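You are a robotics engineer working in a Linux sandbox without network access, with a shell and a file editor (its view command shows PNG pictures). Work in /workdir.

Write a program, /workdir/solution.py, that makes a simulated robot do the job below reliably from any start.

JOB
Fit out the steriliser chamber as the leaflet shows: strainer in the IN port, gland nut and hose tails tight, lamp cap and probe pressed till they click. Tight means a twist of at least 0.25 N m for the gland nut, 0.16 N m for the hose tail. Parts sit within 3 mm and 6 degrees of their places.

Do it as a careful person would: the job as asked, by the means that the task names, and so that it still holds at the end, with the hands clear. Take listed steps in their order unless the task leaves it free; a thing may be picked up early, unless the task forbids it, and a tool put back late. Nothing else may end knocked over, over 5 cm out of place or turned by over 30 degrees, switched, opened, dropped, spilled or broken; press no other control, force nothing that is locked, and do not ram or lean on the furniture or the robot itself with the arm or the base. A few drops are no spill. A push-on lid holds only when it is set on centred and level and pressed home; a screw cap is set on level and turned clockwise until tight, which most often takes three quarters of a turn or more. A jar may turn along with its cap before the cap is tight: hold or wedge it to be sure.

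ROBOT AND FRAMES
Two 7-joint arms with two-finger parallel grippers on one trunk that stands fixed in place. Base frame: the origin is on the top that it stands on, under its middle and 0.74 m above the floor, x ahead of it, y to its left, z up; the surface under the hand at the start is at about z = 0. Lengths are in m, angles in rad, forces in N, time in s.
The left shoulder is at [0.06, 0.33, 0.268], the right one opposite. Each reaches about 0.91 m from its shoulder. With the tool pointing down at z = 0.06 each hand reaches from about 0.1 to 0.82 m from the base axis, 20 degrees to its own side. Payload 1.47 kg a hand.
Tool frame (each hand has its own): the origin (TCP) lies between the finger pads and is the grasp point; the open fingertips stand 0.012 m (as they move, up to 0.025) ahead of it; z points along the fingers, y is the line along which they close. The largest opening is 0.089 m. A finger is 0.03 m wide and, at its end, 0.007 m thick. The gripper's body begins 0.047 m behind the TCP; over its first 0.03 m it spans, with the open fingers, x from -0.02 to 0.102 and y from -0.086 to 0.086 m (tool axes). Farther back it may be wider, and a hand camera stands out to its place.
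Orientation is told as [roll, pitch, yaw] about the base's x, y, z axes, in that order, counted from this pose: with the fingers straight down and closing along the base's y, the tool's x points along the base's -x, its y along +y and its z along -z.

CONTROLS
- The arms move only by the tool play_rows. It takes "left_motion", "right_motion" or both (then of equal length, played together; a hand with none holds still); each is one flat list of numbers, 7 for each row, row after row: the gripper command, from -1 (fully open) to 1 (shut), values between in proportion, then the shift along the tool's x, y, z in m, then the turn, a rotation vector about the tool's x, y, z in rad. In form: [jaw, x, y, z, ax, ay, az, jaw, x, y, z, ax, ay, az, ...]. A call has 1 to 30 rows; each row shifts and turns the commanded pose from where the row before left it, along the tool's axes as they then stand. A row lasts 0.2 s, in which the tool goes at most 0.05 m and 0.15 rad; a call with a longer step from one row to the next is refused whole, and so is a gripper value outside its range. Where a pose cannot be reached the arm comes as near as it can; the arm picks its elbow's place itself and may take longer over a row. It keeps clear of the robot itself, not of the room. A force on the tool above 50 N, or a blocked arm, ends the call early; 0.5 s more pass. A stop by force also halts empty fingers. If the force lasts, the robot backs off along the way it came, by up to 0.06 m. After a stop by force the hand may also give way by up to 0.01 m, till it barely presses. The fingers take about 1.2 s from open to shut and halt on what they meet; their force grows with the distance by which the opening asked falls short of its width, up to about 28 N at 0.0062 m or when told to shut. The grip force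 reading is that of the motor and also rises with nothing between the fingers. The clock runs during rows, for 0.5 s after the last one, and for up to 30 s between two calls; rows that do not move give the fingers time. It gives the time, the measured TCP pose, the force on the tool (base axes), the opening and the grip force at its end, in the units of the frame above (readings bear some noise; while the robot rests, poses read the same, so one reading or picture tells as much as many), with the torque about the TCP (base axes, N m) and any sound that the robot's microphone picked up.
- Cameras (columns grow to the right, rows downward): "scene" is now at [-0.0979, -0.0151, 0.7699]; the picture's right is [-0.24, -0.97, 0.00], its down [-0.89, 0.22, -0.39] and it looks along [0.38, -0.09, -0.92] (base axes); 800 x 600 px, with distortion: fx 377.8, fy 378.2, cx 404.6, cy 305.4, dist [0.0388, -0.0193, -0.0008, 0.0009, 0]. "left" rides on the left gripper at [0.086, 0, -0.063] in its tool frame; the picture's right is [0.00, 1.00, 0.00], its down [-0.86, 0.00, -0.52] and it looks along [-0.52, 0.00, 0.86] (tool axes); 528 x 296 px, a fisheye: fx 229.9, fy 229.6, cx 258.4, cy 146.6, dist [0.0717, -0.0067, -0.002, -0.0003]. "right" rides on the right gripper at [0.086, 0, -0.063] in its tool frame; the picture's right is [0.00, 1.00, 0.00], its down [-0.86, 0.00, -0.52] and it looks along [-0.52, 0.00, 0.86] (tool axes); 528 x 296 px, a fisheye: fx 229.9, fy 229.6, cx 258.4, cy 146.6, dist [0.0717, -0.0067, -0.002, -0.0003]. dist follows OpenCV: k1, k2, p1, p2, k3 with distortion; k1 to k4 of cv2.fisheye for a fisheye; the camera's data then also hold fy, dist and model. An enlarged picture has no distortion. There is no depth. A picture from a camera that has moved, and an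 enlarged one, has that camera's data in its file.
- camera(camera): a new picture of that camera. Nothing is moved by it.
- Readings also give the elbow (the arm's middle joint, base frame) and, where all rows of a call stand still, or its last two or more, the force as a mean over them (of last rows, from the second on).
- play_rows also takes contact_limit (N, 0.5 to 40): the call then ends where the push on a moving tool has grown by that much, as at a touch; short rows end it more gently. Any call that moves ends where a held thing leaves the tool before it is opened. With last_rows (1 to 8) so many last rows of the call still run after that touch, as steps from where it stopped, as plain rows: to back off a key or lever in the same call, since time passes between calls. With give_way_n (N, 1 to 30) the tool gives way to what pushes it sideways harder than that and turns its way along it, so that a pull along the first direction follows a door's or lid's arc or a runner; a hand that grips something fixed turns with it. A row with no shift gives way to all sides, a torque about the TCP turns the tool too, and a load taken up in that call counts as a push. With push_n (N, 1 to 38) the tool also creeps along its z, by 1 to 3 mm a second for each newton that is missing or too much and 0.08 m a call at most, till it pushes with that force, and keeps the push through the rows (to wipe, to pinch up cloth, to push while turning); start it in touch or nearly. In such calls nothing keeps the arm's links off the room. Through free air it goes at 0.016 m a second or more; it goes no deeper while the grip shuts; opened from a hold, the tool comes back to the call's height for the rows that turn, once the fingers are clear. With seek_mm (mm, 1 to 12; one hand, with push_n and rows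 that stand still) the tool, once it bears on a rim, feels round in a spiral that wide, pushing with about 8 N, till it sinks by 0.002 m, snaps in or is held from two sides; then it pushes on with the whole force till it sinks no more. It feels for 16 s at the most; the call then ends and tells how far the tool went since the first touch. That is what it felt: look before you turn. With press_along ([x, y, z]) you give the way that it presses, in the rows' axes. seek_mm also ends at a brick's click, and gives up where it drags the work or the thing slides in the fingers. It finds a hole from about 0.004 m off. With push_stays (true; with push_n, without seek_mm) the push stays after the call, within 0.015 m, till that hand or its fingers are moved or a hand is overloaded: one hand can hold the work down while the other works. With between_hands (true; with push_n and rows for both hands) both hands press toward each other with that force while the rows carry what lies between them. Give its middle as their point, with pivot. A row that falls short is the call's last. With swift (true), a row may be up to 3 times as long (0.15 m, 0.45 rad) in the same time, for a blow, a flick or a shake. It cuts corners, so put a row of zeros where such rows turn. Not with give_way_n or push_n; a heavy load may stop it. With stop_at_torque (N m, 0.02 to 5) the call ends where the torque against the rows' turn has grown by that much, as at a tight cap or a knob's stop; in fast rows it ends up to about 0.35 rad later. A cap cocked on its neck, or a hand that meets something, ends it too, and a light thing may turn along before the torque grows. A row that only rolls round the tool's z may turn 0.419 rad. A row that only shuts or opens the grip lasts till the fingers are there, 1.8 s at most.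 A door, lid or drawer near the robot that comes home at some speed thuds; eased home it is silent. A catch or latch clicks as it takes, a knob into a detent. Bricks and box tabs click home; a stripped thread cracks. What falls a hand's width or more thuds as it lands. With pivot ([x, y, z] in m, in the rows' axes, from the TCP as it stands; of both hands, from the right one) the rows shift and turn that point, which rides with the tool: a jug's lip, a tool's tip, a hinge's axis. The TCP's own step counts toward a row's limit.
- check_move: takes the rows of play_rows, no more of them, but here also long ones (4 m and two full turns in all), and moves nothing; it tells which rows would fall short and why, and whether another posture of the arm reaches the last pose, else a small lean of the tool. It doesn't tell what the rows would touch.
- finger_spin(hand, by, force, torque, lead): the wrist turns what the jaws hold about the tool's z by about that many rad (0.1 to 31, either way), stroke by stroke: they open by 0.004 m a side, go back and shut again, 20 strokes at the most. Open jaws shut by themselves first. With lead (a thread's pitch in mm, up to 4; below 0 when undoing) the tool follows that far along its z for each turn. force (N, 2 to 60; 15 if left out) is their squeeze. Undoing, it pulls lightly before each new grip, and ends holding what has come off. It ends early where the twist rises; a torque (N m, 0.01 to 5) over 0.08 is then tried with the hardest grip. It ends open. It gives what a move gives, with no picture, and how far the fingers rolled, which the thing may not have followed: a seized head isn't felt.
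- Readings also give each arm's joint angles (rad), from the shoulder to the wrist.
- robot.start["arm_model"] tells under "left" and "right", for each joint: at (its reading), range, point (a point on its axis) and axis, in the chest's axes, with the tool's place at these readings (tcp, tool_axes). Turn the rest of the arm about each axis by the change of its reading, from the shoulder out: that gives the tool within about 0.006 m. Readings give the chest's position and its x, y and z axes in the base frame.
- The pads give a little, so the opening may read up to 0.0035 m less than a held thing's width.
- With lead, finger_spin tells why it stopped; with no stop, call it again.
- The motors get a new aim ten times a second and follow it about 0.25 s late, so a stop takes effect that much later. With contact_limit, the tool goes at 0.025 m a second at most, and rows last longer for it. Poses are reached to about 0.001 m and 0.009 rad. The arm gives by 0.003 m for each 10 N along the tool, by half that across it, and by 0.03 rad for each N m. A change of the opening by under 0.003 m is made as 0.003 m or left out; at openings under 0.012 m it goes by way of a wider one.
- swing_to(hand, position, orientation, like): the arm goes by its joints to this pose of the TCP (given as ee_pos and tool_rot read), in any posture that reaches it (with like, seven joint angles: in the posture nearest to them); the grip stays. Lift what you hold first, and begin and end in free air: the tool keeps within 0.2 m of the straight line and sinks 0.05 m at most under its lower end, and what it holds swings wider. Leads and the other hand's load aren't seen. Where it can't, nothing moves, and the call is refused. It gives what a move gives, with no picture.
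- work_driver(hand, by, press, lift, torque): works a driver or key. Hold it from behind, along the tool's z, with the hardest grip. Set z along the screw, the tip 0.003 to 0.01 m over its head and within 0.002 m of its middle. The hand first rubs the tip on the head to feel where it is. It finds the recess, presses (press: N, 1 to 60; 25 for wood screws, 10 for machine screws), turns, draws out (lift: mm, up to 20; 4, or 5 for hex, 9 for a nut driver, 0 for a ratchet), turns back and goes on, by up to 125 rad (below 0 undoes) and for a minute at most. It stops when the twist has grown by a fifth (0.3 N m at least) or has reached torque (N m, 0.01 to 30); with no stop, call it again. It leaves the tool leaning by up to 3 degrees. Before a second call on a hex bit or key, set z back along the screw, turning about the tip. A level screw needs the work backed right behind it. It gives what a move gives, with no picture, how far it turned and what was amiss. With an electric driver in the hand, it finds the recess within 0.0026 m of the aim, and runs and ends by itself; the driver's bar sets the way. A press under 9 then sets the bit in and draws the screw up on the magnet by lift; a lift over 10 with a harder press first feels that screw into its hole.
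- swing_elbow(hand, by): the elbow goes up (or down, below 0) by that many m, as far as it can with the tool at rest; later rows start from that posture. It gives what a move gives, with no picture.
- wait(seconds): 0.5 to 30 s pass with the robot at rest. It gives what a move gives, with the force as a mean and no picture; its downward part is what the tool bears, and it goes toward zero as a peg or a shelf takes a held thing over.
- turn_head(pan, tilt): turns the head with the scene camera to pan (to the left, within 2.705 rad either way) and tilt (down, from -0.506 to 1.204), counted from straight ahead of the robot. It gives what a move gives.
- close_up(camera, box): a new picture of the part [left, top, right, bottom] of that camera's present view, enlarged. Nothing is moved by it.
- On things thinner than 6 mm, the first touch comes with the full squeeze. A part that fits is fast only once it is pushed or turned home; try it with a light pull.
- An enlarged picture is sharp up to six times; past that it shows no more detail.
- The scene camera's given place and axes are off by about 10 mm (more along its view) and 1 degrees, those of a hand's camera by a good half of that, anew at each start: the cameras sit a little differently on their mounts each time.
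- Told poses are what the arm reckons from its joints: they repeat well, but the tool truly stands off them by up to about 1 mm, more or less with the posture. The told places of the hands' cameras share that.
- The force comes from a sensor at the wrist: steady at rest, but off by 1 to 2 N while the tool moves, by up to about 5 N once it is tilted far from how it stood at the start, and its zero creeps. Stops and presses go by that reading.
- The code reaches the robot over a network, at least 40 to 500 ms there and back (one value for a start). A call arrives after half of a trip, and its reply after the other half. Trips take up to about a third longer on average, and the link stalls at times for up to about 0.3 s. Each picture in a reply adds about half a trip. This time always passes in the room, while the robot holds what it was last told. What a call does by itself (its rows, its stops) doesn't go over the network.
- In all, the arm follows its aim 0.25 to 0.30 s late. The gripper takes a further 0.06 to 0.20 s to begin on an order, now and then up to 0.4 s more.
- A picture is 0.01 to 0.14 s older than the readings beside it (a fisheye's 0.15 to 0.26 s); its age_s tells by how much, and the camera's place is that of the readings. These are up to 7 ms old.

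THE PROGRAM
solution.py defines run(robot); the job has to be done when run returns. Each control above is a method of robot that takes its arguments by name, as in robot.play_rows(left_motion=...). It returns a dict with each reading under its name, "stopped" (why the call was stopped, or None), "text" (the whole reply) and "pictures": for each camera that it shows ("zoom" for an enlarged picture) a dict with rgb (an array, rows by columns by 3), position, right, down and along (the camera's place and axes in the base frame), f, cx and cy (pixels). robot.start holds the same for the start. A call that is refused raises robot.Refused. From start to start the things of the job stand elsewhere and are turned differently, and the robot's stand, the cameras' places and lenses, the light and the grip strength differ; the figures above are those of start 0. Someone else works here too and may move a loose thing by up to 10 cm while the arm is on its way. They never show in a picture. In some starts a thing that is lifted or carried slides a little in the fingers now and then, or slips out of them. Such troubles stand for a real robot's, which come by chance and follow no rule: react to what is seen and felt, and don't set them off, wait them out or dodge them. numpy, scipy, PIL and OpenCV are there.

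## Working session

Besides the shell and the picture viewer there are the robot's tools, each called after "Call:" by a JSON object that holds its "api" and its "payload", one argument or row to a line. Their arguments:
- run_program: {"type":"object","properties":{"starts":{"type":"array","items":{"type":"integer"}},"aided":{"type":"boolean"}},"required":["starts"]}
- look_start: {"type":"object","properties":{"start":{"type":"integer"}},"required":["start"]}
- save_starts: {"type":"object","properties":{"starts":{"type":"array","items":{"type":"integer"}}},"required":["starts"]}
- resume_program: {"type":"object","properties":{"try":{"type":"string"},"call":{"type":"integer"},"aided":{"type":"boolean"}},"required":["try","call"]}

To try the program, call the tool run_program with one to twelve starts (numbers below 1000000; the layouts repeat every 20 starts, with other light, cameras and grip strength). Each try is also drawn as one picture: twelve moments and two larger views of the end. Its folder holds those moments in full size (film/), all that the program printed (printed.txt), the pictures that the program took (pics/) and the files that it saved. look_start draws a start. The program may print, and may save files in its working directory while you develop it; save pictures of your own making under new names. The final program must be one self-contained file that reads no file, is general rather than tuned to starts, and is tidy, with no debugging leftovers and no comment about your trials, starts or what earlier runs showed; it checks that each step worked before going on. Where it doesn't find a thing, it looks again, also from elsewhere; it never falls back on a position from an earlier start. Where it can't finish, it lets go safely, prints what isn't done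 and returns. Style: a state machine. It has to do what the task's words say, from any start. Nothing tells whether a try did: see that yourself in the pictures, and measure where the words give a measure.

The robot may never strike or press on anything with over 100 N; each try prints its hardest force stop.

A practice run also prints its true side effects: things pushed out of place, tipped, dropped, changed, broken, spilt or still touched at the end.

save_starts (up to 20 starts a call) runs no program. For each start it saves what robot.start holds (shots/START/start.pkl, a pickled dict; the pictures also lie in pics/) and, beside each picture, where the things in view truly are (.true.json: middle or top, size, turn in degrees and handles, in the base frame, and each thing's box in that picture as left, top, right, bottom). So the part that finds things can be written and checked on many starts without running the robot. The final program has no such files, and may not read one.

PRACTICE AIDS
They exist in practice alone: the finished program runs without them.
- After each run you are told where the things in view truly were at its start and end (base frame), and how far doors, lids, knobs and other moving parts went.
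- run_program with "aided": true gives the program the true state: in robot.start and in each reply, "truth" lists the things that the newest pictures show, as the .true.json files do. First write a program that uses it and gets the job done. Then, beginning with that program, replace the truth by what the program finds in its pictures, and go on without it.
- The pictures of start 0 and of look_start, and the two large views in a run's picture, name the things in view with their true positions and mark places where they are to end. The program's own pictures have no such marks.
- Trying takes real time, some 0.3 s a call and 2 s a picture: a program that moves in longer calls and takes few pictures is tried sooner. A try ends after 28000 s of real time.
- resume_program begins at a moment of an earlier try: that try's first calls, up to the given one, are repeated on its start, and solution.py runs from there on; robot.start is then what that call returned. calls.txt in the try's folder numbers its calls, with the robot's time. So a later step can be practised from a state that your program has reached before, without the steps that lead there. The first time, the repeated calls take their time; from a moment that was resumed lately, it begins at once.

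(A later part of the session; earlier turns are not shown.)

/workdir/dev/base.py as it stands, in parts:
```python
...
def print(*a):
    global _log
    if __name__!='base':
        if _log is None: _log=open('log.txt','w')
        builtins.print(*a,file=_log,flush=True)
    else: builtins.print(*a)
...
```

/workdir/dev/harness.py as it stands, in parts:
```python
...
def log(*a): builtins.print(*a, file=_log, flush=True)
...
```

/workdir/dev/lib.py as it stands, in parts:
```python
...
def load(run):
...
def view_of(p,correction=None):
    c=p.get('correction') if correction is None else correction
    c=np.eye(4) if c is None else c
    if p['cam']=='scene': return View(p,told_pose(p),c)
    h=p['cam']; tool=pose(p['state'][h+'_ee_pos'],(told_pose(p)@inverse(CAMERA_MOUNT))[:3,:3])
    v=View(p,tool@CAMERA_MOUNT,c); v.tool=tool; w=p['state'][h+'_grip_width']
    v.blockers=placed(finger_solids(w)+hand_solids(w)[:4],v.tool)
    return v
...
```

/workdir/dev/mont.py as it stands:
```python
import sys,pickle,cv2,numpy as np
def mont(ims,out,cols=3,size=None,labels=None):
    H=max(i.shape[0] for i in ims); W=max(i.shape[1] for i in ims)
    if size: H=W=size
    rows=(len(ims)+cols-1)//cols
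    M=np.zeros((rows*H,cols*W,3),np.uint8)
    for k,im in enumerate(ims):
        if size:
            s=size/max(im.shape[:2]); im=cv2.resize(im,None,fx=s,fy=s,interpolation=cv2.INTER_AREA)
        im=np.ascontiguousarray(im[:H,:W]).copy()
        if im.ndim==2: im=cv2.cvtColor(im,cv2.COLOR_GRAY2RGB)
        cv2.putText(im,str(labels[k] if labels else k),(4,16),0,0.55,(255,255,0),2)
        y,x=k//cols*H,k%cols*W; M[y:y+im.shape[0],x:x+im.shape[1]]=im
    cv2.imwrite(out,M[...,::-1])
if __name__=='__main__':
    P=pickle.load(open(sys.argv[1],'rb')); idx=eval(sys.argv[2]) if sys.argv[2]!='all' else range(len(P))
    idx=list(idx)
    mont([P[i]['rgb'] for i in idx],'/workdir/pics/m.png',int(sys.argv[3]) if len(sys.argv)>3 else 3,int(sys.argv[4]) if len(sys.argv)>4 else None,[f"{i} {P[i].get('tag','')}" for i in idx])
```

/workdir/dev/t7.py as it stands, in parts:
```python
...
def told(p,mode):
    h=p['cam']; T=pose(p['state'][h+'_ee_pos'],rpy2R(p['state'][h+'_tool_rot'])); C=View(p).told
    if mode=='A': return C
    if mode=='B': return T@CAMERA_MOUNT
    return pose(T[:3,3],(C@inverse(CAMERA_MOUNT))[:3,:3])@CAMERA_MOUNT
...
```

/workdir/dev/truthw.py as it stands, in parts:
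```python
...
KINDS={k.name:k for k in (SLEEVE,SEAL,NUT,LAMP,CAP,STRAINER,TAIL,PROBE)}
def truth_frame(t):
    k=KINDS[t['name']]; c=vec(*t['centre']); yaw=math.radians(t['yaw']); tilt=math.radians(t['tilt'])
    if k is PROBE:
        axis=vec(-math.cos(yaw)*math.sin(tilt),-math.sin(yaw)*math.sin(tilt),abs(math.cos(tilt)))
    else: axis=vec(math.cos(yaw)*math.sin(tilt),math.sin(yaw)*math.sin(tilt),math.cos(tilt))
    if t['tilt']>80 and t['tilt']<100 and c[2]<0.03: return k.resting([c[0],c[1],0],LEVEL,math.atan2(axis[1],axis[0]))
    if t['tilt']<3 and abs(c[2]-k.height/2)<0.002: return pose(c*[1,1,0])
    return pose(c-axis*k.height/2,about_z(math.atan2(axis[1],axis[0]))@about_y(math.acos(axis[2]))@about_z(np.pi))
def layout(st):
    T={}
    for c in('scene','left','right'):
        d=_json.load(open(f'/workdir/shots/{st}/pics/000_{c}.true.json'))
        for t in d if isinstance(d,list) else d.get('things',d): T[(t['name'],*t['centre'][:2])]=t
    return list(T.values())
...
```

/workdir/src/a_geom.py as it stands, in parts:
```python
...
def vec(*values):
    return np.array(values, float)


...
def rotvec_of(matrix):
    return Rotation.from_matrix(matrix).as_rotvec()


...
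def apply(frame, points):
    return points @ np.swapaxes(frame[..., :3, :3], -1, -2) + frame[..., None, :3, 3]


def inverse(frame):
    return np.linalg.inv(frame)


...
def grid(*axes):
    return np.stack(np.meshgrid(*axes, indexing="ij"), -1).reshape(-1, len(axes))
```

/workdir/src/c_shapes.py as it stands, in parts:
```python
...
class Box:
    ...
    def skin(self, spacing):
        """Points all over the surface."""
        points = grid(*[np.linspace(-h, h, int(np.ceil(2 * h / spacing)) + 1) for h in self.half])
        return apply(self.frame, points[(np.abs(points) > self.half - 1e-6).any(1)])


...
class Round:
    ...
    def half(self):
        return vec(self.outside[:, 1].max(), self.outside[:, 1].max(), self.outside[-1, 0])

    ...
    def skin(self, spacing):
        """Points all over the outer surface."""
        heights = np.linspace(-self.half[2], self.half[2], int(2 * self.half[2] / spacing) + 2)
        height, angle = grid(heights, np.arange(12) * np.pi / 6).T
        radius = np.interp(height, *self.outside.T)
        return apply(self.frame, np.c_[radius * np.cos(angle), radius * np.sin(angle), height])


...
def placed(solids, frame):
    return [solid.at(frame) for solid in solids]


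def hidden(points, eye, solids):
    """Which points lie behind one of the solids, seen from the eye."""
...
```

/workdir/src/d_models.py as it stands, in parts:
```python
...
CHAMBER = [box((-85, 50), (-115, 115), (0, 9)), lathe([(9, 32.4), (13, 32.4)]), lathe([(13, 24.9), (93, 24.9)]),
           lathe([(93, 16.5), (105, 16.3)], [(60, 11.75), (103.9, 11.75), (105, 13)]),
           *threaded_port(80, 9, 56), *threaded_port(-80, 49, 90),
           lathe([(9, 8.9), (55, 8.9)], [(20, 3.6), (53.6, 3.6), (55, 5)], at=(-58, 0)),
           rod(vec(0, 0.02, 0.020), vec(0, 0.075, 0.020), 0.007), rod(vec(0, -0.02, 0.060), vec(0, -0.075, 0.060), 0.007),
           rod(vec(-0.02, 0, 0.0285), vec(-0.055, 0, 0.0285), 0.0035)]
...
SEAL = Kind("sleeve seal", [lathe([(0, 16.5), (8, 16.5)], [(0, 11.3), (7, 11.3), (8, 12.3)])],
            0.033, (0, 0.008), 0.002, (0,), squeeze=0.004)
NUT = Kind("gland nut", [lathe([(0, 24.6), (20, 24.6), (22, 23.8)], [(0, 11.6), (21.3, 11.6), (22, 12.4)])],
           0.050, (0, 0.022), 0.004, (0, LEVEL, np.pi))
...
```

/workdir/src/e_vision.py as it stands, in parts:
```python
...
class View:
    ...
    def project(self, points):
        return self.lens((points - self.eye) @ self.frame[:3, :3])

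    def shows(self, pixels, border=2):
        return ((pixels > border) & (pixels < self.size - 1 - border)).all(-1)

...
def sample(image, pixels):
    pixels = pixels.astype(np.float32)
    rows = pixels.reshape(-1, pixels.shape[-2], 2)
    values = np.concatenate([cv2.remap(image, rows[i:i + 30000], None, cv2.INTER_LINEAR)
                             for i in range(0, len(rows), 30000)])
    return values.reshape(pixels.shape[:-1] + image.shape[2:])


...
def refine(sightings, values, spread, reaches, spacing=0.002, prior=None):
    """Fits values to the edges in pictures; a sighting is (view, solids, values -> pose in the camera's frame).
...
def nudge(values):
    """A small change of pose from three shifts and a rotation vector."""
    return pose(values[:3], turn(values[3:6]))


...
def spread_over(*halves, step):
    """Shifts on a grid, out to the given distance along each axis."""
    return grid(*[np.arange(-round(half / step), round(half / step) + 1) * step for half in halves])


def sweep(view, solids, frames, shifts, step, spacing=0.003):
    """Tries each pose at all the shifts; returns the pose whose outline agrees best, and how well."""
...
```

Call:
{"api": "run_program", "payload": {
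  "starts": [0,1,2,3,4,5,6,7,8,9],
  "aided": true
}}

```text
start 0: the program ran to its end; ended at 62 s after 46 calls; force stops 0; side effects: none; picture: runs/021_start0/film.png
truly, at the start (base frame, m): quartz sleeve middle [0.315, 0.234, 0.056], turned -81.0 degrees; sleeve seal middle [0.164, 0.012, 0.004], turned -90.0 degrees; purple lamp middle [0.324, 0.18, 0.065], turned -81.0 degrees; inlet strainer middle [0.093, 0.019, 0.016], turned 146.0 degrees; gland nut middle [0.183, -0.458, 0.011], turned 147.0 degrees; lamp cap middle [0.29, -0.334, 0.016], turned 112.0 degrees; hose tail middle [0.334, -0.213, 0.016], turned -102.0 degrees; hose tail middle [0.192, -0.082, 0.016], turned -137.0 degrees; temperature probe middle [0.417, 0.341, 0.01], turned 9.0 degrees; leaflet middle [0.536, -0.012, 0.133], turned -90.0 degrees; lamp block middle [0.327, 0.16, 0.014], turned -81.0 degrees
truly, at the end (base frame, m): quartz sleeve middle [0.315, 0.234, 0.056], turned -81.0 degrees; sleeve seal middle [0.164, 0.012, 0.004], turned -90.0 degrees; purple lamp middle [0.324, 0.18, 0.065], turned -81.0 degrees; gland nut middle [0.183, -0.458, 0.011], turned 147.0 degrees; lamp cap middle [0.29, -0.334, 0.016], turned 112.0 degrees; hose tail middle [0.334, -0.213, 0.016], turned -102.0 degrees; hose tail middle [0.192, -0.082, 0.016], turned -137.0 degrees; temperature probe middle [0.417, 0.341, 0.01], turned 9.0 degrees; parts box middle [0.58, -0.53, 0.058], turned -96.0 degrees

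start 1: the program ran to its end; ended at 58 s after 47 calls; force stops 0; side effects: none; picture: runs/021_start1/film.png
truly, at the start (base frame, m): quartz sleeve middle [0.375, 0.306, 0.056], turned -107.0 degrees; sleeve seal middle [0.199, -0.053, 0.004], turned -15.0 degrees; purple lamp middle [0.359, 0.254, 0.065], turned -107.0 degrees; inlet strainer middle [0.216, 0.127, 0.016], turned 122.0 degrees; gland nut middle [0.38, -0.275, 0.011], turned -50.0 degrees; lamp cap middle [0.442, -0.189, 0.016], turned 148.0 degrees; hose tail middle [0.079, -0.086, 0.016], turned -119.0 degrees; hose tail middle [0.315, -0.36, 0.016], turned -166.0 degrees; temperature probe middle [0.218, 0.01, 0.01], turned 10.0 degrees; lamp block middle [0.353, 0.235, 0.014], turned -107.0 degrees; leaflet middle [0.598, 0.039, 0.133], turned -87.0 degrees
truly, at the end (base frame, m): quartz sleeve middle [0.375, 0.306, 0.056], turned -107.0 degrees; sleeve seal middle [0.199, -0.053, 0.004], turned -15.0 degrees; purple lamp middle [0.359, 0.254, 0.065], turned -107.0 degrees; inlet strainer middle [0.216, 0.127, 0.016], turned 122.0 degrees; gland nut middle [0.38, -0.275, 0.011], turned -50.0 degrees; lamp cap middle [0.442, -0.189, 0.016], turned 148.0 degrees; hose tail middle [0.079, -0.086, 0.016], turned -119.0 degrees; hose tail middle [0.315, -0.36, 0.016], turned -166.0 degrees; temperature probe middle [0.218, 0.01, 0.01], turned 10.0 degrees

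start 2: the program ran to its end; ended at 56 s after 46 calls; force stops 0; side effects: none; picture: runs/021_start2/film.png
truly, at the start (base frame, m): quartz sleeve middle [0.299, 0.241, 0.056], turned -113.0 degrees; sleeve seal middle [0.092, -0.051, 0.004], turned -86.0 degrees; purple lamp middle [0.277, 0.19, 0.065], turned -113.0 degrees; inlet strainer middle [0.173, 0.113, 0.016], turned -166.0 degrees; gland nut middle [0.261, -0.225, 0.011], turned -98.0 degrees; lamp cap middle [0.168, -0.143, 0.016], turned 165.0 degrees; hose tail middle [0.03, -0.093, 0.016], turned -32.0 degrees; hose tail middle [0.292, -0.332, 0.016], turned -22.0 degrees; temperature probe middle [0.12, 0.121, 0.01], turned -81.0 degrees; leaflet middle [0.469, 0.029, 0.133], turned -87.0 degrees; lamp block middle [0.27, 0.172, 0.014], turned -113.0 degrees; thread tape middle [0.52, 0.38, 0.008], turned -90.0 degrees; pipe tee middle [0.558, 0.474, 0.013], turned -60.0 degrees
truly, at the end (base frame, m): quartz sleeve middle [0.299, 0.241, 0.056], turned -113.0 degrees; sleeve seal middle [0.092, -0.051, 0.004], turned -86.0 degrees; purple lamp middle [0.277, 0.19, 0.065], turned -113.0 degrees; inlet strainer middle [0.173, 0.113, 0.016], turned -166.0 degrees; gland nut middle [0.261, -0.225, 0.011], turned -98.0 degrees; lamp cap middle [0.168, -0.143, 0.016], turned 165.0 degrees; hose tail middle [0.03, -0.093, 0.016], turned -32.0 degrees; hose tail middle [0.292, -0.332, 0.016], turned -22.0 degrees; temperature probe middle [0.12, 0.121, 0.01], turned -81.0 degrees; parts box middle [0.53, -0.53, 0.058], turned -96.0 degrees

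start 3: the program ran to its end; ended at 70 s after 46 calls; force stops 0; side effects: none; picture: runs/021_start3/film.png
truly, at the start (base frame, m): quartz sleeve middle [0.417, 0.253, 0.056], turned -115.0 degrees; sleeve seal middle [0.468, 0.026, 0.004], turned 119.0 degrees; purple lamp middle [0.394, 0.203, 0.065], turned -115.0 degrees; inlet strainer middle [0.471, -0.057, 0.016], turned -139.0 degrees; gland nut middle [0.249, -0.166, 0.011], turned -81.0 degrees; lamp cap middle [0.32, -0.424, 0.016], turned 112.0 degrees; hose tail middle [0.305, -0.249, 0.016], turned -58.0 degrees; hose tail middle [0.402, -0.324, 0.016], turned -119.0 degrees; temperature probe middle [0.153, 0.035, 0.01], turned -173.0 degrees; lamp block middle [0.386, 0.185, 0.014], turned -115.0 degrees; leaflet middle [0.614, -0.089, 0.133], turned -87.0 degrees
truly, at the end (base frame, m): quartz sleeve middle [0.417, 0.253, 0.056], turned -115.0 degrees; sleeve seal middle [0.468, 0.026, 0.004], turned 119.0 degrees; purple lamp middle [0.394, 0.203, 0.065], turned -115.0 degrees; inlet strainer middle [0.471, -0.057, 0.016], turned -139.0 degrees; gland nut middle [0.249, -0.166, 0.011], turned -81.0 degrees; lamp cap middle [0.32, -0.424, 0.016], turned 112.0 degrees; hose tail middle [0.305, -0.249, 0.016], turned -58.0 degrees; hose tail middle [0.402, -0.324, 0.016], turned -119.0 degrees; temperature probe middle [0.153, 0.035, 0.01], turned -173.0 degrees

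start 4: the program ran to its end; ended at 65 s after 45 calls; force stops 0; side effects: none; picture: runs/021_start4/film.png
truly, at the start (base frame, m): quartz sleeve middle [0.36, 0.215, 0.056], turned -90.0 degrees; sleeve seal middle [0.244, -0.139, 0.004], turned -137.0 degrees; purple lamp middle [0.36, 0.16, 0.065], turned -90.0 degrees; inlet strainer middle [0.281, 0.196, 0.016], turned 111.0 degrees; gland nut middle [0.263, -0.339, 0.011], turned -161.0 degrees; lamp cap middle [0.189, -0.394, 0.016], turned -172.0 degrees; hose tail middle [0.411, -0.368, 0.016], turned 131.0 degrees; hose tail middle [0.44, -0.077, 0.016], turned 77.0 degrees; temperature probe middle [0.191, 0.074, 0.01], turned 149.0 degrees; lamp block middle [0.36, 0.14, 0.014], turned -90.0 degrees; leaflet middle [0.595, -0.043, 0.133], turned -93.0 degrees
truly, at the end (base frame, m): quartz sleeve middle [0.36, 0.215, 0.056], turned -90.0 degrees; sleeve seal middle [0.244, -0.139, 0.004], turned -137.0 degrees; purple lamp middle [0.36, 0.16, 0.065], turned -90.0 degrees; inlet strainer middle [0.281, 0.196, 0.016], turned 111.0 degrees; gland nut middle [0.263, -0.339, 0.011], turned -161.0 degrees; lamp cap middle [0.189, -0.394, 0.016], turned -172.0 degrees; hose tail middle [0.411, -0.368, 0.016], turned 131.0 degrees; hose tail middle [0.44, -0.077, 0.016], turned 77.0 degrees; temperature probe middle [0.191, 0.074, 0.01], turned 149.0 degrees

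start 5: the program ran to its end; ended at 64 s after 45 calls; force stops 0; side effects: none; picture: runs/021_start5/film.png
truly, at the start (base frame, m): quartz sleeve middle [0.194, 0.188, 0.056], turned -55.0 degrees; sleeve seal middle [0.334, -0.496, 0.004], turned 28.0 degrees; purple lamp middle [0.225, 0.143, 0.065], turned -55.0 degrees; inlet strainer middle [0.166, -0.022, 0.016], turned 2.0 degrees; gland nut middle [0.332, -0.324, 0.011], turned -142.0 degrees; lamp cap middle [0.172, -0.518, 0.016], turned -30.0 degrees; hose tail middle [0.181, -0.452, 0.016], turned 56.0 degrees; hose tail middle [0.212, -0.332, 0.016], turned -39.0 degrees; temperature probe middle [0.354, 0.036, 0.01], turned -104.0 degrees; lamp block middle [0.237, 0.127, 0.014], turned -55.0 degrees; leaflet middle [0.555, -0.24, 0.133], turned -93.0 degrees; thread tape middle [0.57, 0.28, 0.008], turned -90.0 degrees
truly, at the end (base frame, m): quartz sleeve middle [0.194, 0.188, 0.056], turned -55.0 degrees; sleeve seal middle [0.334, -0.496, 0.004], turned 28.0 degrees; purple lamp middle [0.225, 0.143, 0.065], turned -55.0 degrees; inlet strainer middle [0.166, -0.022, 0.016], turned 2.0 degrees; gland nut middle [0.332, -0.324, 0.011], turned -142.0 degrees; lamp cap middle [0.172, -0.518, 0.016], turned -30.0 degrees; hose tail middle [0.181, -0.452, 0.016], turned 56.0 degrees; hose tail middle [0.212, -0.332, 0.016], turned -39.0 degrees; temperature probe middle [0.354, 0.036, 0.01], turned -104.0 degrees; parts box middle [0.58, -0.63, 0.058], turned -96.0 degrees

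start 6: the program ran to its end; ended at 63 s after 47 calls; force stops 0; side effects: none; picture: runs/021_start6/film.png
truly, at the start (base frame, m): quartz sleeve middle [0.354, 0.326, 0.056], turned -99.0 degrees; sleeve seal middle [0.225, -0.236, 0.004], turned 173.0 degrees; purple lamp middle [0.345, 0.272, 0.065], turned -99.0 degrees; inlet strainer middle [0.32, 0.394, 0.016], turned 119.0 degrees; gland nut middle [0.241, -0.32, 0.011], turned -165.0 degrees; lamp cap middle [0.151, -0.384, 0.016], turned -144.0 degrees; hose tail middle [0.048, -0.139, 0.016], turned 27.0 degrees; hose tail middle [0.406, -0.202, 0.016], turned -78.0 degrees; temperature probe middle [0.21, 0.166, 0.01], turned 114.0 degrees; leaflet middle [0.557, -0.077, 0.133], turned -87.0 degrees; lamp block middle [0.342, 0.252, 0.014], turned -99.0 degrees
truly, at the end (base frame, m): quartz sleeve middle [0.354, 0.326, 0.056], turned -99.0 degrees; sleeve seal middle [0.225, -0.236, 0.004], turned 173.0 degrees; purple lamp middle [0.345, 0.272, 0.065], turned -99.0 degrees; inlet strainer middle [0.32, 0.394, 0.016], turned 119.0 degrees; gland nut middle [0.241, -0.32, 0.011], turned -165.0 degrees; lamp cap middle [0.151, -0.384, 0.016], turned -144.0 degrees; hose tail middle [0.048, -0.139, 0.016], turned 27.0 degrees; hose tail middle [0.406, -0.202, 0.016], turned -78.0 degrees; temperature probe middle [0.21, 0.166, 0.01], turned 114.0 degrees

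start 7: the program ran to its end; ended at 58 s after 46 calls; force stops 0; side effects: none; picture: runs/021_start7/film.png
truly, at the start (base frame, m): quartz sleeve middle [0.213, 0.226, 0.056], turned -114.0 degrees; sleeve seal middle [0.172, -0.288, 0.004], turned -62.0 degrees; purple lamp middle [0.191, 0.176, 0.065], turned -114.0 degrees; inlet strainer middle [0.383, 0.079, 0.016], turned 64.0 degrees; gland nut middle [0.321, -0.513, 0.011], turned 24.0 degrees; lamp cap middle [0.118, -0.43, 0.016], turned 34.0 degrees; hose tail middle [0.271, -0.257, 0.016], turned -173.0 degrees; hose tail middle [0.163, -0.16, 0.016], turned -85.0 degrees; temperature probe middle [0.338, 0.264, 0.01], turned -82.0 degrees; leaflet middle [0.531, -0.084, 0.133], turned -98.0 degrees; lamp block middle [0.183, 0.157, 0.014], turned -114.0 degrees; thread tape middle [0.57, 0.38, 0.008], turned -90.0 degrees
truly, at the end (base frame, m): quartz sleeve middle [0.213, 0.226, 0.056], turned -114.0 degrees; sleeve seal middle [0.172, -0.288, 0.004], turned -62.0 degrees; purple lamp middle [0.191, 0.176, 0.065], turned -114.0 degrees; inlet strainer middle [0.383, 0.079, 0.016], turned 64.0 degrees; gland nut middle [0.321, -0.513, 0.011], turned 24.0 degrees; lamp cap middle [0.118, -0.43, 0.016], turned 34.0 degrees; hose tail middle [0.271, -0.257, 0.016], turned -173.0 degrees; hose tail middle [0.163, -0.16, 0.016], turned -85.0 degrees; temperature probe middle [0.338, 0.264, 0.01], turned -82.0 degrees; parts box middle [0.58, -0.53, 0.058], turned -96.0 degrees

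start 8: the program ran to its end; ended at 57 s after 45 calls; force stops 0; side effects: none; picture: runs/021_start8/film.png
truly, at the start (base frame, m): quartz sleeve middle [0.36, 0.262, 0.056], turned -83.0 degrees; sleeve seal middle [0.169, -0.3, 0.004], turned 54.0 degrees; purple lamp middle [0.367, 0.208, 0.065], turned -83.0 degrees; inlet strainer middle [0.221, -0.093, 0.016], turned 134.0 degrees; gland nut middle [0.117, -0.209, 0.011], turned -179.0 degrees; lamp cap middle [0.379, -0.461, 0.016], turned 150.0 degrees; hose tail middle [0.434, -0.31, 0.016], turned -58.0 degrees; hose tail middle [0.344, -0.573, 0.016], turned 80.0 degrees; temperature probe middle [0.239, 0.08, 0.01], turned 111.0 degrees; lamp block middle [0.369, 0.188, 0.014], turned -83.0 degrees; leaflet middle [0.618, -0.114, 0.133], turned -89.0 degrees
truly, at the end (base frame, m): quartz sleeve middle [0.36, 0.262, 0.056], turned -83.0 degrees; sleeve seal middle [0.169, -0.3, 0.004], turned 54.0 degrees; purple lamp middle [0.367, 0.208, 0.065], turned -83.0 degrees; inlet strainer middle [0.221, -0.093, 0.016], turned 134.0 degrees; gland nut middle [0.117, -0.209, 0.011], turned -179.0 degrees; lamp cap middle [0.379, -0.461, 0.016], turned 150.0 degrees; hose tail middle [0.434, -0.31, 0.016], turned -58.0 degrees; hose tail middle [0.344, -0.573, 0.016], turned 80.0 degrees; temperature probe middle [0.239, 0.08, 0.01], turned 111.0 degrees

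start 9: the program ran to its end; ended at 53 s after 46 calls; force stops 0; side effects: none; picture: runs/021_start9/film.png
truly, at the start (base frame, m): quartz sleeve middle [0.289, 0.122, 0.056], turned -73.0 degrees; sleeve seal middle [0.513, -0.497, 0.004], turned -111.0 degrees; purple lamp middle [0.306, 0.069, 0.065], turned -73.0 degrees; inlet strainer middle [0.483, 0.014, 0.016], turned 44.0 degrees; gland nut middle [0.408, -0.318, 0.011], turned -38.0 degrees; lamp cap middle [0.347, -0.601, 0.016], turned -106.0 degrees; hose tail middle [0.162, -0.211, 0.016], turned 111.0 degrees; hose tail middle [0.246, -0.327, 0.016], turned 135.0 degrees; temperature probe middle [0.26, -0.121, 0.01], turned 43.0 degrees; lamp block middle [0.311, 0.05, 0.014], turned -73.0 degrees
truly, at the end (base frame, m): quartz sleeve middle [0.289, 0.122, 0.056], turned -73.0 degrees; sleeve seal middle [0.513, -0.497, 0.004], turned -111.0 degrees; purple lamp middle [0.306, 0.069, 0.065], turned -73.0 degrees; inlet strainer middle [0.483, 0.014, 0.016], turned 44.0 degrees; gland nut middle [0.408, -0.318, 0.011], turned -38.0 degrees; lamp cap middle [0.347, -0.601, 0.016], turned -106.0 degrees; hose tail middle [0.162, -0.211, 0.016], turned 111.0 degrees; hose tail middle [0.246, -0.327, 0.016], turned 135.0 degrees; temperature probe middle [0.26, -0.121, 0.01], turned 43.0 degrees
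```

```bash
cd /workdir/dev && python3 - <<'E'
from lib import *
P=load('021_start5')
print([(p['cam'][0],p['tag'].split(':')[0],p['rgb'].shape[:2],round(p['f'])) for p in P])
mont([P[i]['rgb'] for i in (0,1,2,3,4,5,6,10,11,12,8,9)],'../pics/m.png',4,480)
E
```

```text
[('s', 'scene', (600, 800), 413), ('s', 'scene', (602, 800), 1487), ('s', 'scene', (602, 800), 1290), ('s', 'scene', (602, 800), 1360), ('s', 'scene', (602, 800), 1660), ('s', 'scene', (602, 800), 1487), ('s', 'scene', (602, 800), 1562), ('l', 'parked', (296, 528), 230), ('l', 'parked', (528, 528), 773), ('l', 'parked', (528, 528), 672), ('r', 'parked', (296, 528), 230), ('r', 'parked', (528, 528), 774), ('r', 'parked', (528, 528), 671), ('s', 'scene', (602, 800), 1846), ('l', 'cal', (528, 528), 500), ('l', 'cal', (528, 528), 643), ('l', 'cal', (528, 528), 409), ('l', 'cal', (528, 528), 643), ('r', 'cal', (528, 528), 500), ('r', 'cal', (528, 528), 643), ('r', 'cal', (528, 528), 409), ('r', 'cal', (528, 528), 643), ('l', 'end', (296, 528), 230), ('r', 'end', (296, 528), 230)]
```

View /workdir/pics/m.png

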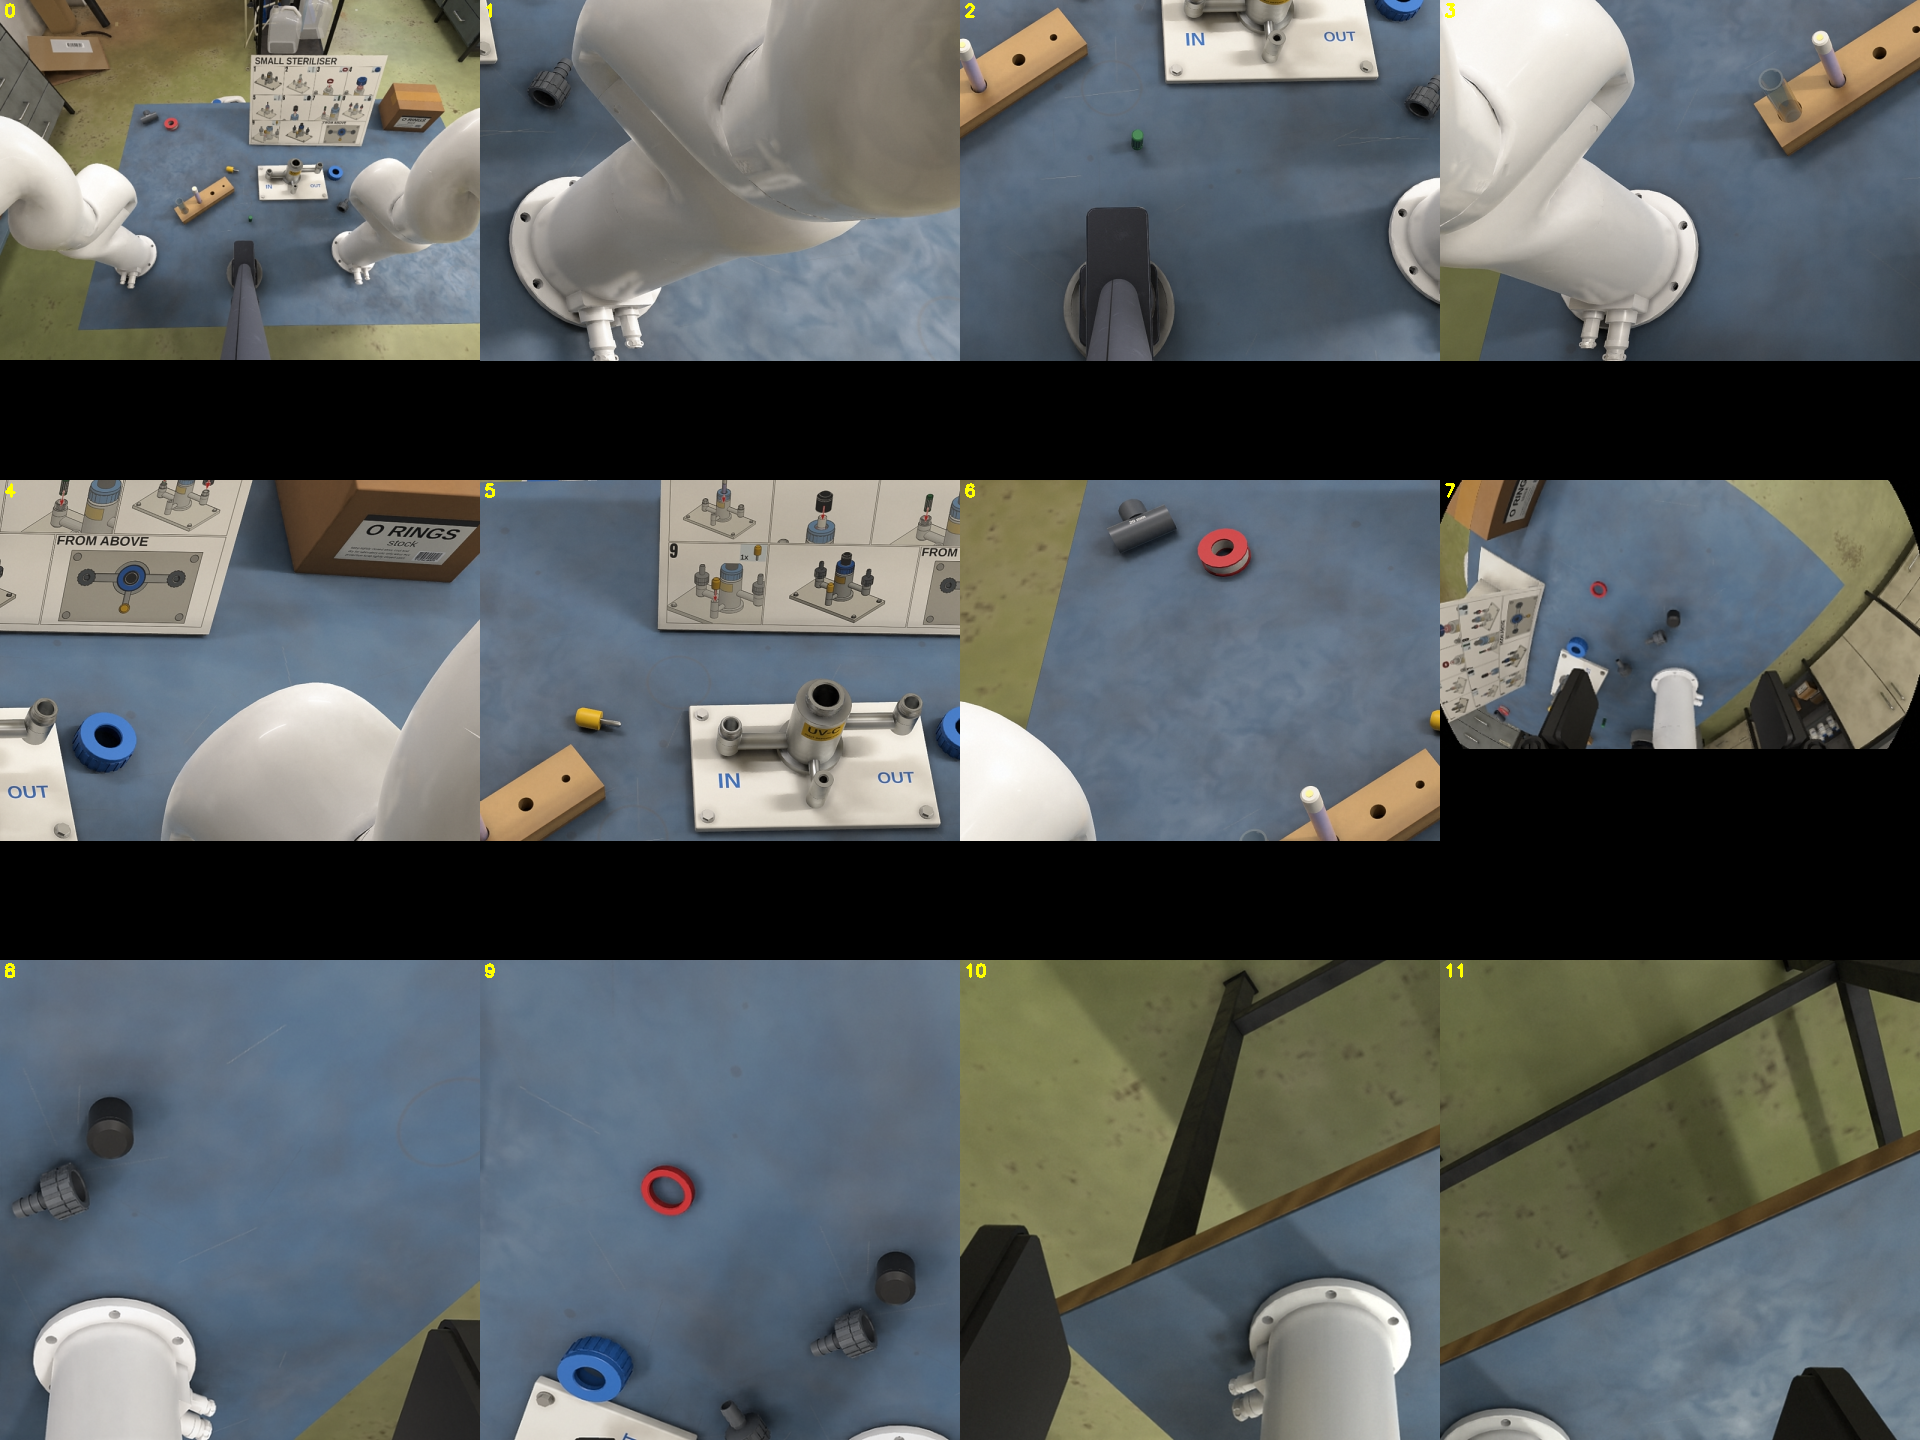

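```bash
cd /workdir/dev && cat > ds.py <<'E'
from lib import *
def dataset(st):
    P=load(f'021_start{st}'); corr={p['cam']:p['correction'] for p in P[-2:]}; ch=P[-1]['chamber']
    v=view_of(P[13]); pr=vec(.01,.01,.015,.017,.017,.017)
    f,_=sweep(v,CHAMBER,[ch],spread_over(.045,.045,0,step=.003),.003,.004)
    x=np.r_[(f-ch)[:3,3]@v.frame[:3,:3]*-1,0,0,0]
    x,s=refine([(v,CHAMBER,lambda x:inverse(v.told@nudge(x))@ch)],x,pr,[0.005,0.003,0.002,0.001],prior=np.zeros(6)); corr['scene']=nudge(x)
    for p in P: p['correction']=corr[p['cam']]
    T={}
    for p in P:
        for t in p['truth'] or []: T[(t['name'],*t['centre'][:2])]=t
    for t in layout(st): T[(t['name'],*t['centre'][:2])]=t
    return P,ch,list(T.values()),s
if __name__=='__main__':
    out={st:dataset(st) for st in range(10)}
    for st,(P,ch,T,s) in out.items(): print(st,round(s,2),(P[0]['correction'][:3,3]*1e3).round(1),rotvec_of(P[0]['correction'][:3,:3]).round(3))
    pickle.dump(out,open('DS.pkl','wb'))
E
python3 ds.py; cat > c1.py <<'E'
from lib import *
DS=pickle.load(open('DS.pkl','rb'))
def tones(rgb):
    l=np.log(rgb.astype(np.float32)+12); return np.stack([l[...,0]-l[...,2],l[...,1]-(l[...,0]+l[...,2])/2,l.mean(-1)],-1)
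rows={}
for st,(P,ch,T,s) in DS.items():
    mats={}
    line=[]
    for i in (0,2,5,6,7,10,12,14,20):
        v=view_of(P[i]); g=grid(np.arange(0.05,0.55,0.01),np.arange(-0.6,0.4,0.01),[0]); u=v.project(g); u=u[v.shows(u)]
        t=sample(tones(v.rgb),u[None])[0]; t=t[t[:,0]<np.percentile(t[:,0],50)]; m=np.median(t,0); line.append(m.round(2).tolist())
        if i in(0,7,10): mats[P[i]['cam']]=m
    print(st,line[0],line[2],line[4],line[7],line[5],line[6])
    for i in (1,2,3,4,5,6,8,9,11,12,14,16,18,20):
        v=view_of(P[i]); im=tones(v.rgb)
        for t in P[i]['truth']:
            if t['name'] in KINDS:
                k=KINDS[t['name']]; F=truth_frame(t); S=placed([max(k.solids,key=lambda s:s.half.prod())],F); pts=S[0].skin(0.003)
                ok=~hidden(pts,v.eye,placed(k.solids,F)); c=S[0].frame[:3,3]; pts=c+(pts[ok]-c)*0.7; u=v.project(pts)
                if v.shows(u).all() and len(u): rows.setdefault(t['name'],[]).append(np.median(sample(im,u[None])[0],0)-mats[P[i]['cam']])
            elif t['name'] in('lamp block','parts box','leaflet'):
                pts=vec(*t['centre'])+spread_over(.012,.012,0,step=.006); u=v.project(pts)
                if v.shows(u).all(): rows.setdefault(t['name'],[]).append(np.median(sample(im,u[None])[0],0)-mats[P[i]['cam']])
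for k,r in rows.items(): print(k,len(r),*[np.percentile(np.array(r)[:,j],[3,15,50,85,97]).round(2) for j in range(3)])
E
python3 c1.py
```

```text
0 0.56 [1.1 2.2 2.6] [ 0.004 -0.002  0.004]
1 0.56 [-3.8  5.9 16.3] [ 0.001 -0.008  0.01 ]
2 0.57 [-1.3 -1.   8.9] [-0.002 -0.006 -0.01 ]
3 0.55 [ 7.2 10.2  1.5] [-0.003 -0.011  0.004]
4 0.58 [-6.9  1.5 13.2] [-0.006  0.016 -0.011]
5 0.54 [ 0.7  6.6 -7.2] [ 0.008 -0.002  0.018]
6 0.56 [ 0.9 -4.9 16.2] [ 0.006 -0.003 -0.003]
7 0.57 [-4.9 -6.7  5.8] [0.005 0.015 0.01 ]
8 0.54 [-0.1  1.   3.1] [0.004 0.001 0.003]
9 0.53 [-7.  -3.2 29.2] [-0.008 -0.016 -0.   ]
0 [-0.44999998807907104, 0.03999999910593033, 4.849999904632568] [-0.44999998807907104, 0.03999999910593033, 4.809999942779541] [-0.07000000029802322, 0.009999999776482582, 4.730000019073486] [-0.14000000059604645, 0.009999999776482582, 4.679999828338623] [-0.4000000059604645, 0.029999999329447746, 4.769999980926514] [-0.41999998688697815, 0.029999999329447746, 4.869999885559082]
1 [-0.20999999344348907, -0.0, 4.889999866485596] [-0.2199999988079071, -0.0, 4.900000095367432] [-0.17000000178813934, -0.009999999776482582, 4.940000057220459] [-0.23000000417232513, -0.009999999776482582, 4.71999979019165] [-0.3199999928474426, 0.009999999776482582, 4.809999942779541] [-0.3400000035762787, 0.009999999776482582, 4.900000095367432]
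2 [-0.25999999046325684, 0.009999999776482582, 4.880000114440918] [-0.2800000011920929, 0.009999999776482582, 4.869999885559082] [-0.20999999344348907, 0.019999999552965164, 4.820000171661377] [-0.30000001192092896, 0.019999999552965164, 4.690000057220459] [-0.30000001192092896, 0.019999999552965164, 4.739999771118164] [-0.33000001311302185, 0.019999999552965164, 4.800000190734863]
3 [-0.23000000417232513, 0.0, 4.880000114440918] [-0.23999999463558197, 0.0, 4.860000133514404] [-0.07999999821186066, -0.009999999776482582, 4.940000057220459] [-0.14000000059604645, -0.009999999776482582, 4.760000228881836] [-0.30000001192092896, 0.019999999552965164, 4.840000152587891] [-0.3100000023841858, 0.019999999552965164, 4.849999904632568]
4 [-0.23999999463558197, 0.009999999776482582, 4.889999866485596] [-0.25, 0.0, 4.860000133514404] [-0.11999999731779099, -0.0, 5.050000190734863] [-0.18000000715255737, -0.0, 4.96999979019165] [-0.25999999046325684, 0.009999999776482582, 4.849999904632568] [-0.27000001072883606, 0.019999999552965164, 4.909999847412109]
5 [-0.27000001072883606, 0.0, 4.829999923706055] [-0.25999999046325684, 0.0, 4.809999942779541] [-0.2199999988079071, 0.019999999552965164, 4.980000019073486] [-0.27000001072883606, 0.019999999552965164, 4.760000228881836] [-0.3100000023841858, 0.009999999776482582, 4.699999809265137] [-0.3199999928474426, 0.009999999776482582, 4.760000228881836]
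6 [-0.23999999463558197, 0.0, 4.869999885559082] [-0.25, 0.0, 4.849999904632568] [-0.17000000178813934, 0.009999999776482582, 5.050000190734863] [-0.23000000417232513, 0.009999999776482582, 4.820000171661377] [-0.3499999940395355, 0.019999999552965164, 4.809999942779541] [-0.3700000047683716, 0.019999999552965164, 4.769999980926514]
7 [-0.3100000023841858, 0.009999999776482582, 4.820000171661377] [-0.3100000023841858, 0.009999999776482582, 4.789999961853027] [-0.23000000417232513, 0.009999999776482582, 4.909999847412109] [-0.28999999165534973, 0.009999999776482582, 4.570000171661377] [-0.28999999165534973, 0.009999999776482582, 4.690000057220459] [-0.3100000023841858, 0.009999999776482582, 4.849999904632568]
8 [-0.3100000023841858, 0.0, 4.760000228881836] [-0.3199999928474426, -0.0, 4.71999979019165] [-0.25999999046325684, 0.0, 4.849999904632568] [-0.3100000023841858, 0.0, 4.75] [-0.38999998569488525, -0.009999999776482582, 4.820000171661377] [-0.38999998569488525, -0.009999999776482582, 4.929999828338623]
9 [-0.28999999165534973, -0.0, 4.869999885559082] [-0.27000001072883606, -0.009999999776482582, 4.849999904632568] [-0.18000000715255737, 0.0, 5.059999942779541] [-0.2199999988079071, 0.0, 4.760000228881836] [-0.3199999928474426, 0.019999999552965164, 4.820000171661377] [-0.33000001311302185, 0.019999999552965164, 4.940000057220459]
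gland nut 33 [-0.77 -0.75 -0.6  -0.16  0.36] [-0.04 -0.01  0.    0.04  0.05] [-1.03 -0.57 -0.05  0.12  0.39]
sleeve seal 27 [0.36 1.13 1.27 1.32 1.39] [-0.59 -0.56 -0.53 -0.47  0.  ] [-0.94 -0.61 -0.3  -0.19  0.03]
inlet strainer 30 [-0.07 -0.04  0.01  0.07  0.24] [-0.    0.22  0.26  0.3   0.34] [-1.19 -1.05 -0.96 -0.82 -0.67]
lamp cap 30 [0.17 0.22 0.27 0.35 0.37] [-0.01 -0.01 -0.01  0.    0.01] [-1.26 -1.16 -0.86 -0.21  0.14]
hose tail 57 [0.14 0.22 0.24 0.27 0.36] [-0.02 -0.01 -0.01 -0.01 -0.  ] [-1.19 -0.5  -0.24 -0.1   0.01]
parts box 3 [0.9  0.9  0.9  0.9  0.91] [0.03 0.03 0.03 0.03 0.03] [0.05 0.05 0.07 0.07 0.07]
quartz sleeve 11 [0.38 0.39 0.4  0.47 0.53] [0.03 0.03 0.03 0.04 0.04] [-0.21 -0.2  -0.19 -0.18 -0.17]
purple lamp 10 [0.27 0.27 0.3  0.34 0.35] [-0.11 -0.11 -0.1  -0.09 -0.09] [-0.06  0.02  0.08  0.12  0.14]
temperature probe 25 [0.2  1.36 1.66 1.77 1.83] [0.   0.36 0.47 0.53 0.55] [-0.79 -0.26  0.02  0.12  0.18]
lamp block 10 [0.21 0.23 0.27 0.88 0.89] [-0.   -0.    0.    0.08  0.1 ] [-1.33 -1.27 -1.09 -0.19 -0.04]
```

```bash
cd /workdir/dev && cat > c1.py <<'E'
from lib import *
np.set_printoptions(precision=2)
DS=pickle.load(open('DS.pkl','rb'))
def tones(rgb):
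    l=np.log(rgb.astype(np.float32)+12); return np.stack([l[...,0]-l[...,2],l[...,1]-(l[...,0]+l[...,2])/2,l.mean(-1)],-1)
rows={}
for st,(P,ch,T,s) in DS.items():
    white={}; line=[]
    for i in (0,13,14,16,18,20):
        v=view_of(P[i]); g=apply(ch,grid(np.arange(-0.08,0.046,0.005),np.arange(-0.11,0.11,0.005),[0.009])); g=g[~hidden(g,v.eye,placed(CHAMBER[1:],ch)+v.blockers)]; u=v.project(g); u=u[v.shows(u)]
        m=np.median(sample(tones(v.rgb),u[None])[0],0); line.append(m); white[P[i]['cam']]=m
    if st<5: print(st,*line)
    for i in (1,2,3,4,5,6,8,9,11,12,14,16,18,20):
        v=view_of(P[i]); im=tones(cv2.blur(v.rgb,(3,3)))-white[P[i]['cam']]
        u=v.project(grid(np.arange(0.1,0.42,0.01),np.arange(-0.3,0.3,0.01),[0])); u=u[v.shows(u)]
        if len(u)>100: t=sample(im,u[None])[0]; rows.setdefault('mat',[]).append(t[t[:,0]<-0.1][::5])
        for t in P[i]['truth']:
            if t['name'] in KINDS:
                k=KINDS[t['name']]; F=truth_frame(t); S=placed([max(k.solids,key=lambda s:s.half.prod())],F); pts=S[0].skin(0.003)
                ok=~hidden(pts,v.eye,placed(k.solids,F)); c=S[0].frame[:3,3]; pts=c+(pts[ok]-c)*(0.85 if k in(SEAL,NUT) else 0.6); u=v.project(pts)
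                if v.shows(u).all() and len(u) and sweep(v,k.solids,[F],spread_over(.003,.003,0,step=.001),.001)[1]>0.3: rows.setdefault(t['name'],[]).append(sample(im,u[None])[0])
            elif t['name'] in('lamp block','parts box','leaflet'):
                pts=vec(*t['centre'])+spread_over(.04,.04,0,step=.006); u=v.project(pts)
                if v.shows(u).all(): t_=sample(im,u[None])[0]; rows.setdefault(t['name'],[]).append(t_[t_[:,0]>0.2])
for k,r in rows.items(): print(k,len(r),*[np.percentile(np.vstack(r)[:,j],[5,20,50,80,95]) for j in range(3)])
E
python3 c1.py
```

```text
0 [-0.09  0.04  5.47] [-0.08  0.04  5.44] [0.2  0.02 5.42] [0.2  0.02 5.25] [-0.01  0.03  5.4 ] [-0.01  0.03  5.34]
1 [0.13 0.01 5.51] [0.14 0.01 5.51] [0.11 0.   5.42] [0.12 0.   5.44] [0.07 0.02 5.55] [0.07 0.01 5.53]
2 [0.09 0.02 5.45] [0.1  0.02 5.4 ] [0.06 0.03 5.37] [0.06 0.03 5.37] [0.08 0.02 5.49] [0.07 0.02 5.43]
3 [0.11 0.01 5.47] [0.12 0.01 5.48] [0.21 0.   5.45] [0.21 0.   5.43] [0.08 0.02 5.44] [0.07 0.02 5.43]
4 [0.09 0.01 5.51] [0.1  0.01 5.49] [0.02 0.01 5.58] [0.   0.   5.58] [0.07 0.02 5.56] [0.05 0.02 5.57]
mat 111 [-0.43 -0.38 -0.34 -0.29 -0.22] [-0.02 -0.02 -0.01 -0.    0.  ] [-1.05 -0.79 -0.68 -0.59 -0.49]
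sleeve seal 24 [0.8  0.94 1.   1.05 1.17] [-0.62 -0.59 -0.57 -0.54 -0.48] [-1.66 -1.13 -0.89 -0.81 -0.76]
lamp cap 24 [-0.23 -0.17 -0.04 -0.01  0.01] [-0.03 -0.02 -0.01 -0.    0.01] [-1.99 -1.82 -1.46 -1.13 -0.93]
hose tail 50 [-0.18 -0.14 -0.12 -0.09 -0.  ] [-0.03 -0.02 -0.02 -0.01 -0.  ] [-1.8  -1.2  -0.84 -0.64 -0.49]
quartz sleeve 12 [-0.27 -0.06  0.05  0.18  0.28] [-0.    0.01  0.03  0.04  0.06] [-0.97 -0.88 -0.78 -0.69 -0.63]
purple lamp 11 [-0.21 -0.16 -0.08 -0.    0.11] [-0.13 -0.12 -0.11 -0.1  -0.03] [-0.83 -0.74 -0.51 -0.33 -0.24]
temperature probe 23 [0.8  1.03 1.31 1.48 1.57] [0.28 0.35 0.46 0.54 0.59] [-1.04 -0.73 -0.52 -0.38 -0.28]
gland nut 25 [-1.25 -1.13 -0.99 -0.89 -0.12] [-0.04 -0.02  0.    0.03  0.06] [-1.69 -1.48 -1.02 -0.55 -0.49]
lamp block 9 [0.26 0.48 0.57 0.61 0.65] [0.   0.04 0.06 0.07 0.08] [-1.39 -0.98 -0.73 -0.64 -0.52]
inlet strainer 27 [-0.4  -0.37 -0.33 -0.28 -0.22] [0.14 0.19 0.26 0.41 0.5 ] [-1.79 -1.67 -1.49 -1.3  -0.74]
parts box 1 [0.47 0.49 0.52 0.55 0.7 ] [0.01 0.01 0.02 0.03 0.11] [-1.22 -1.18 -0.46 -0.43 -0.41]
```

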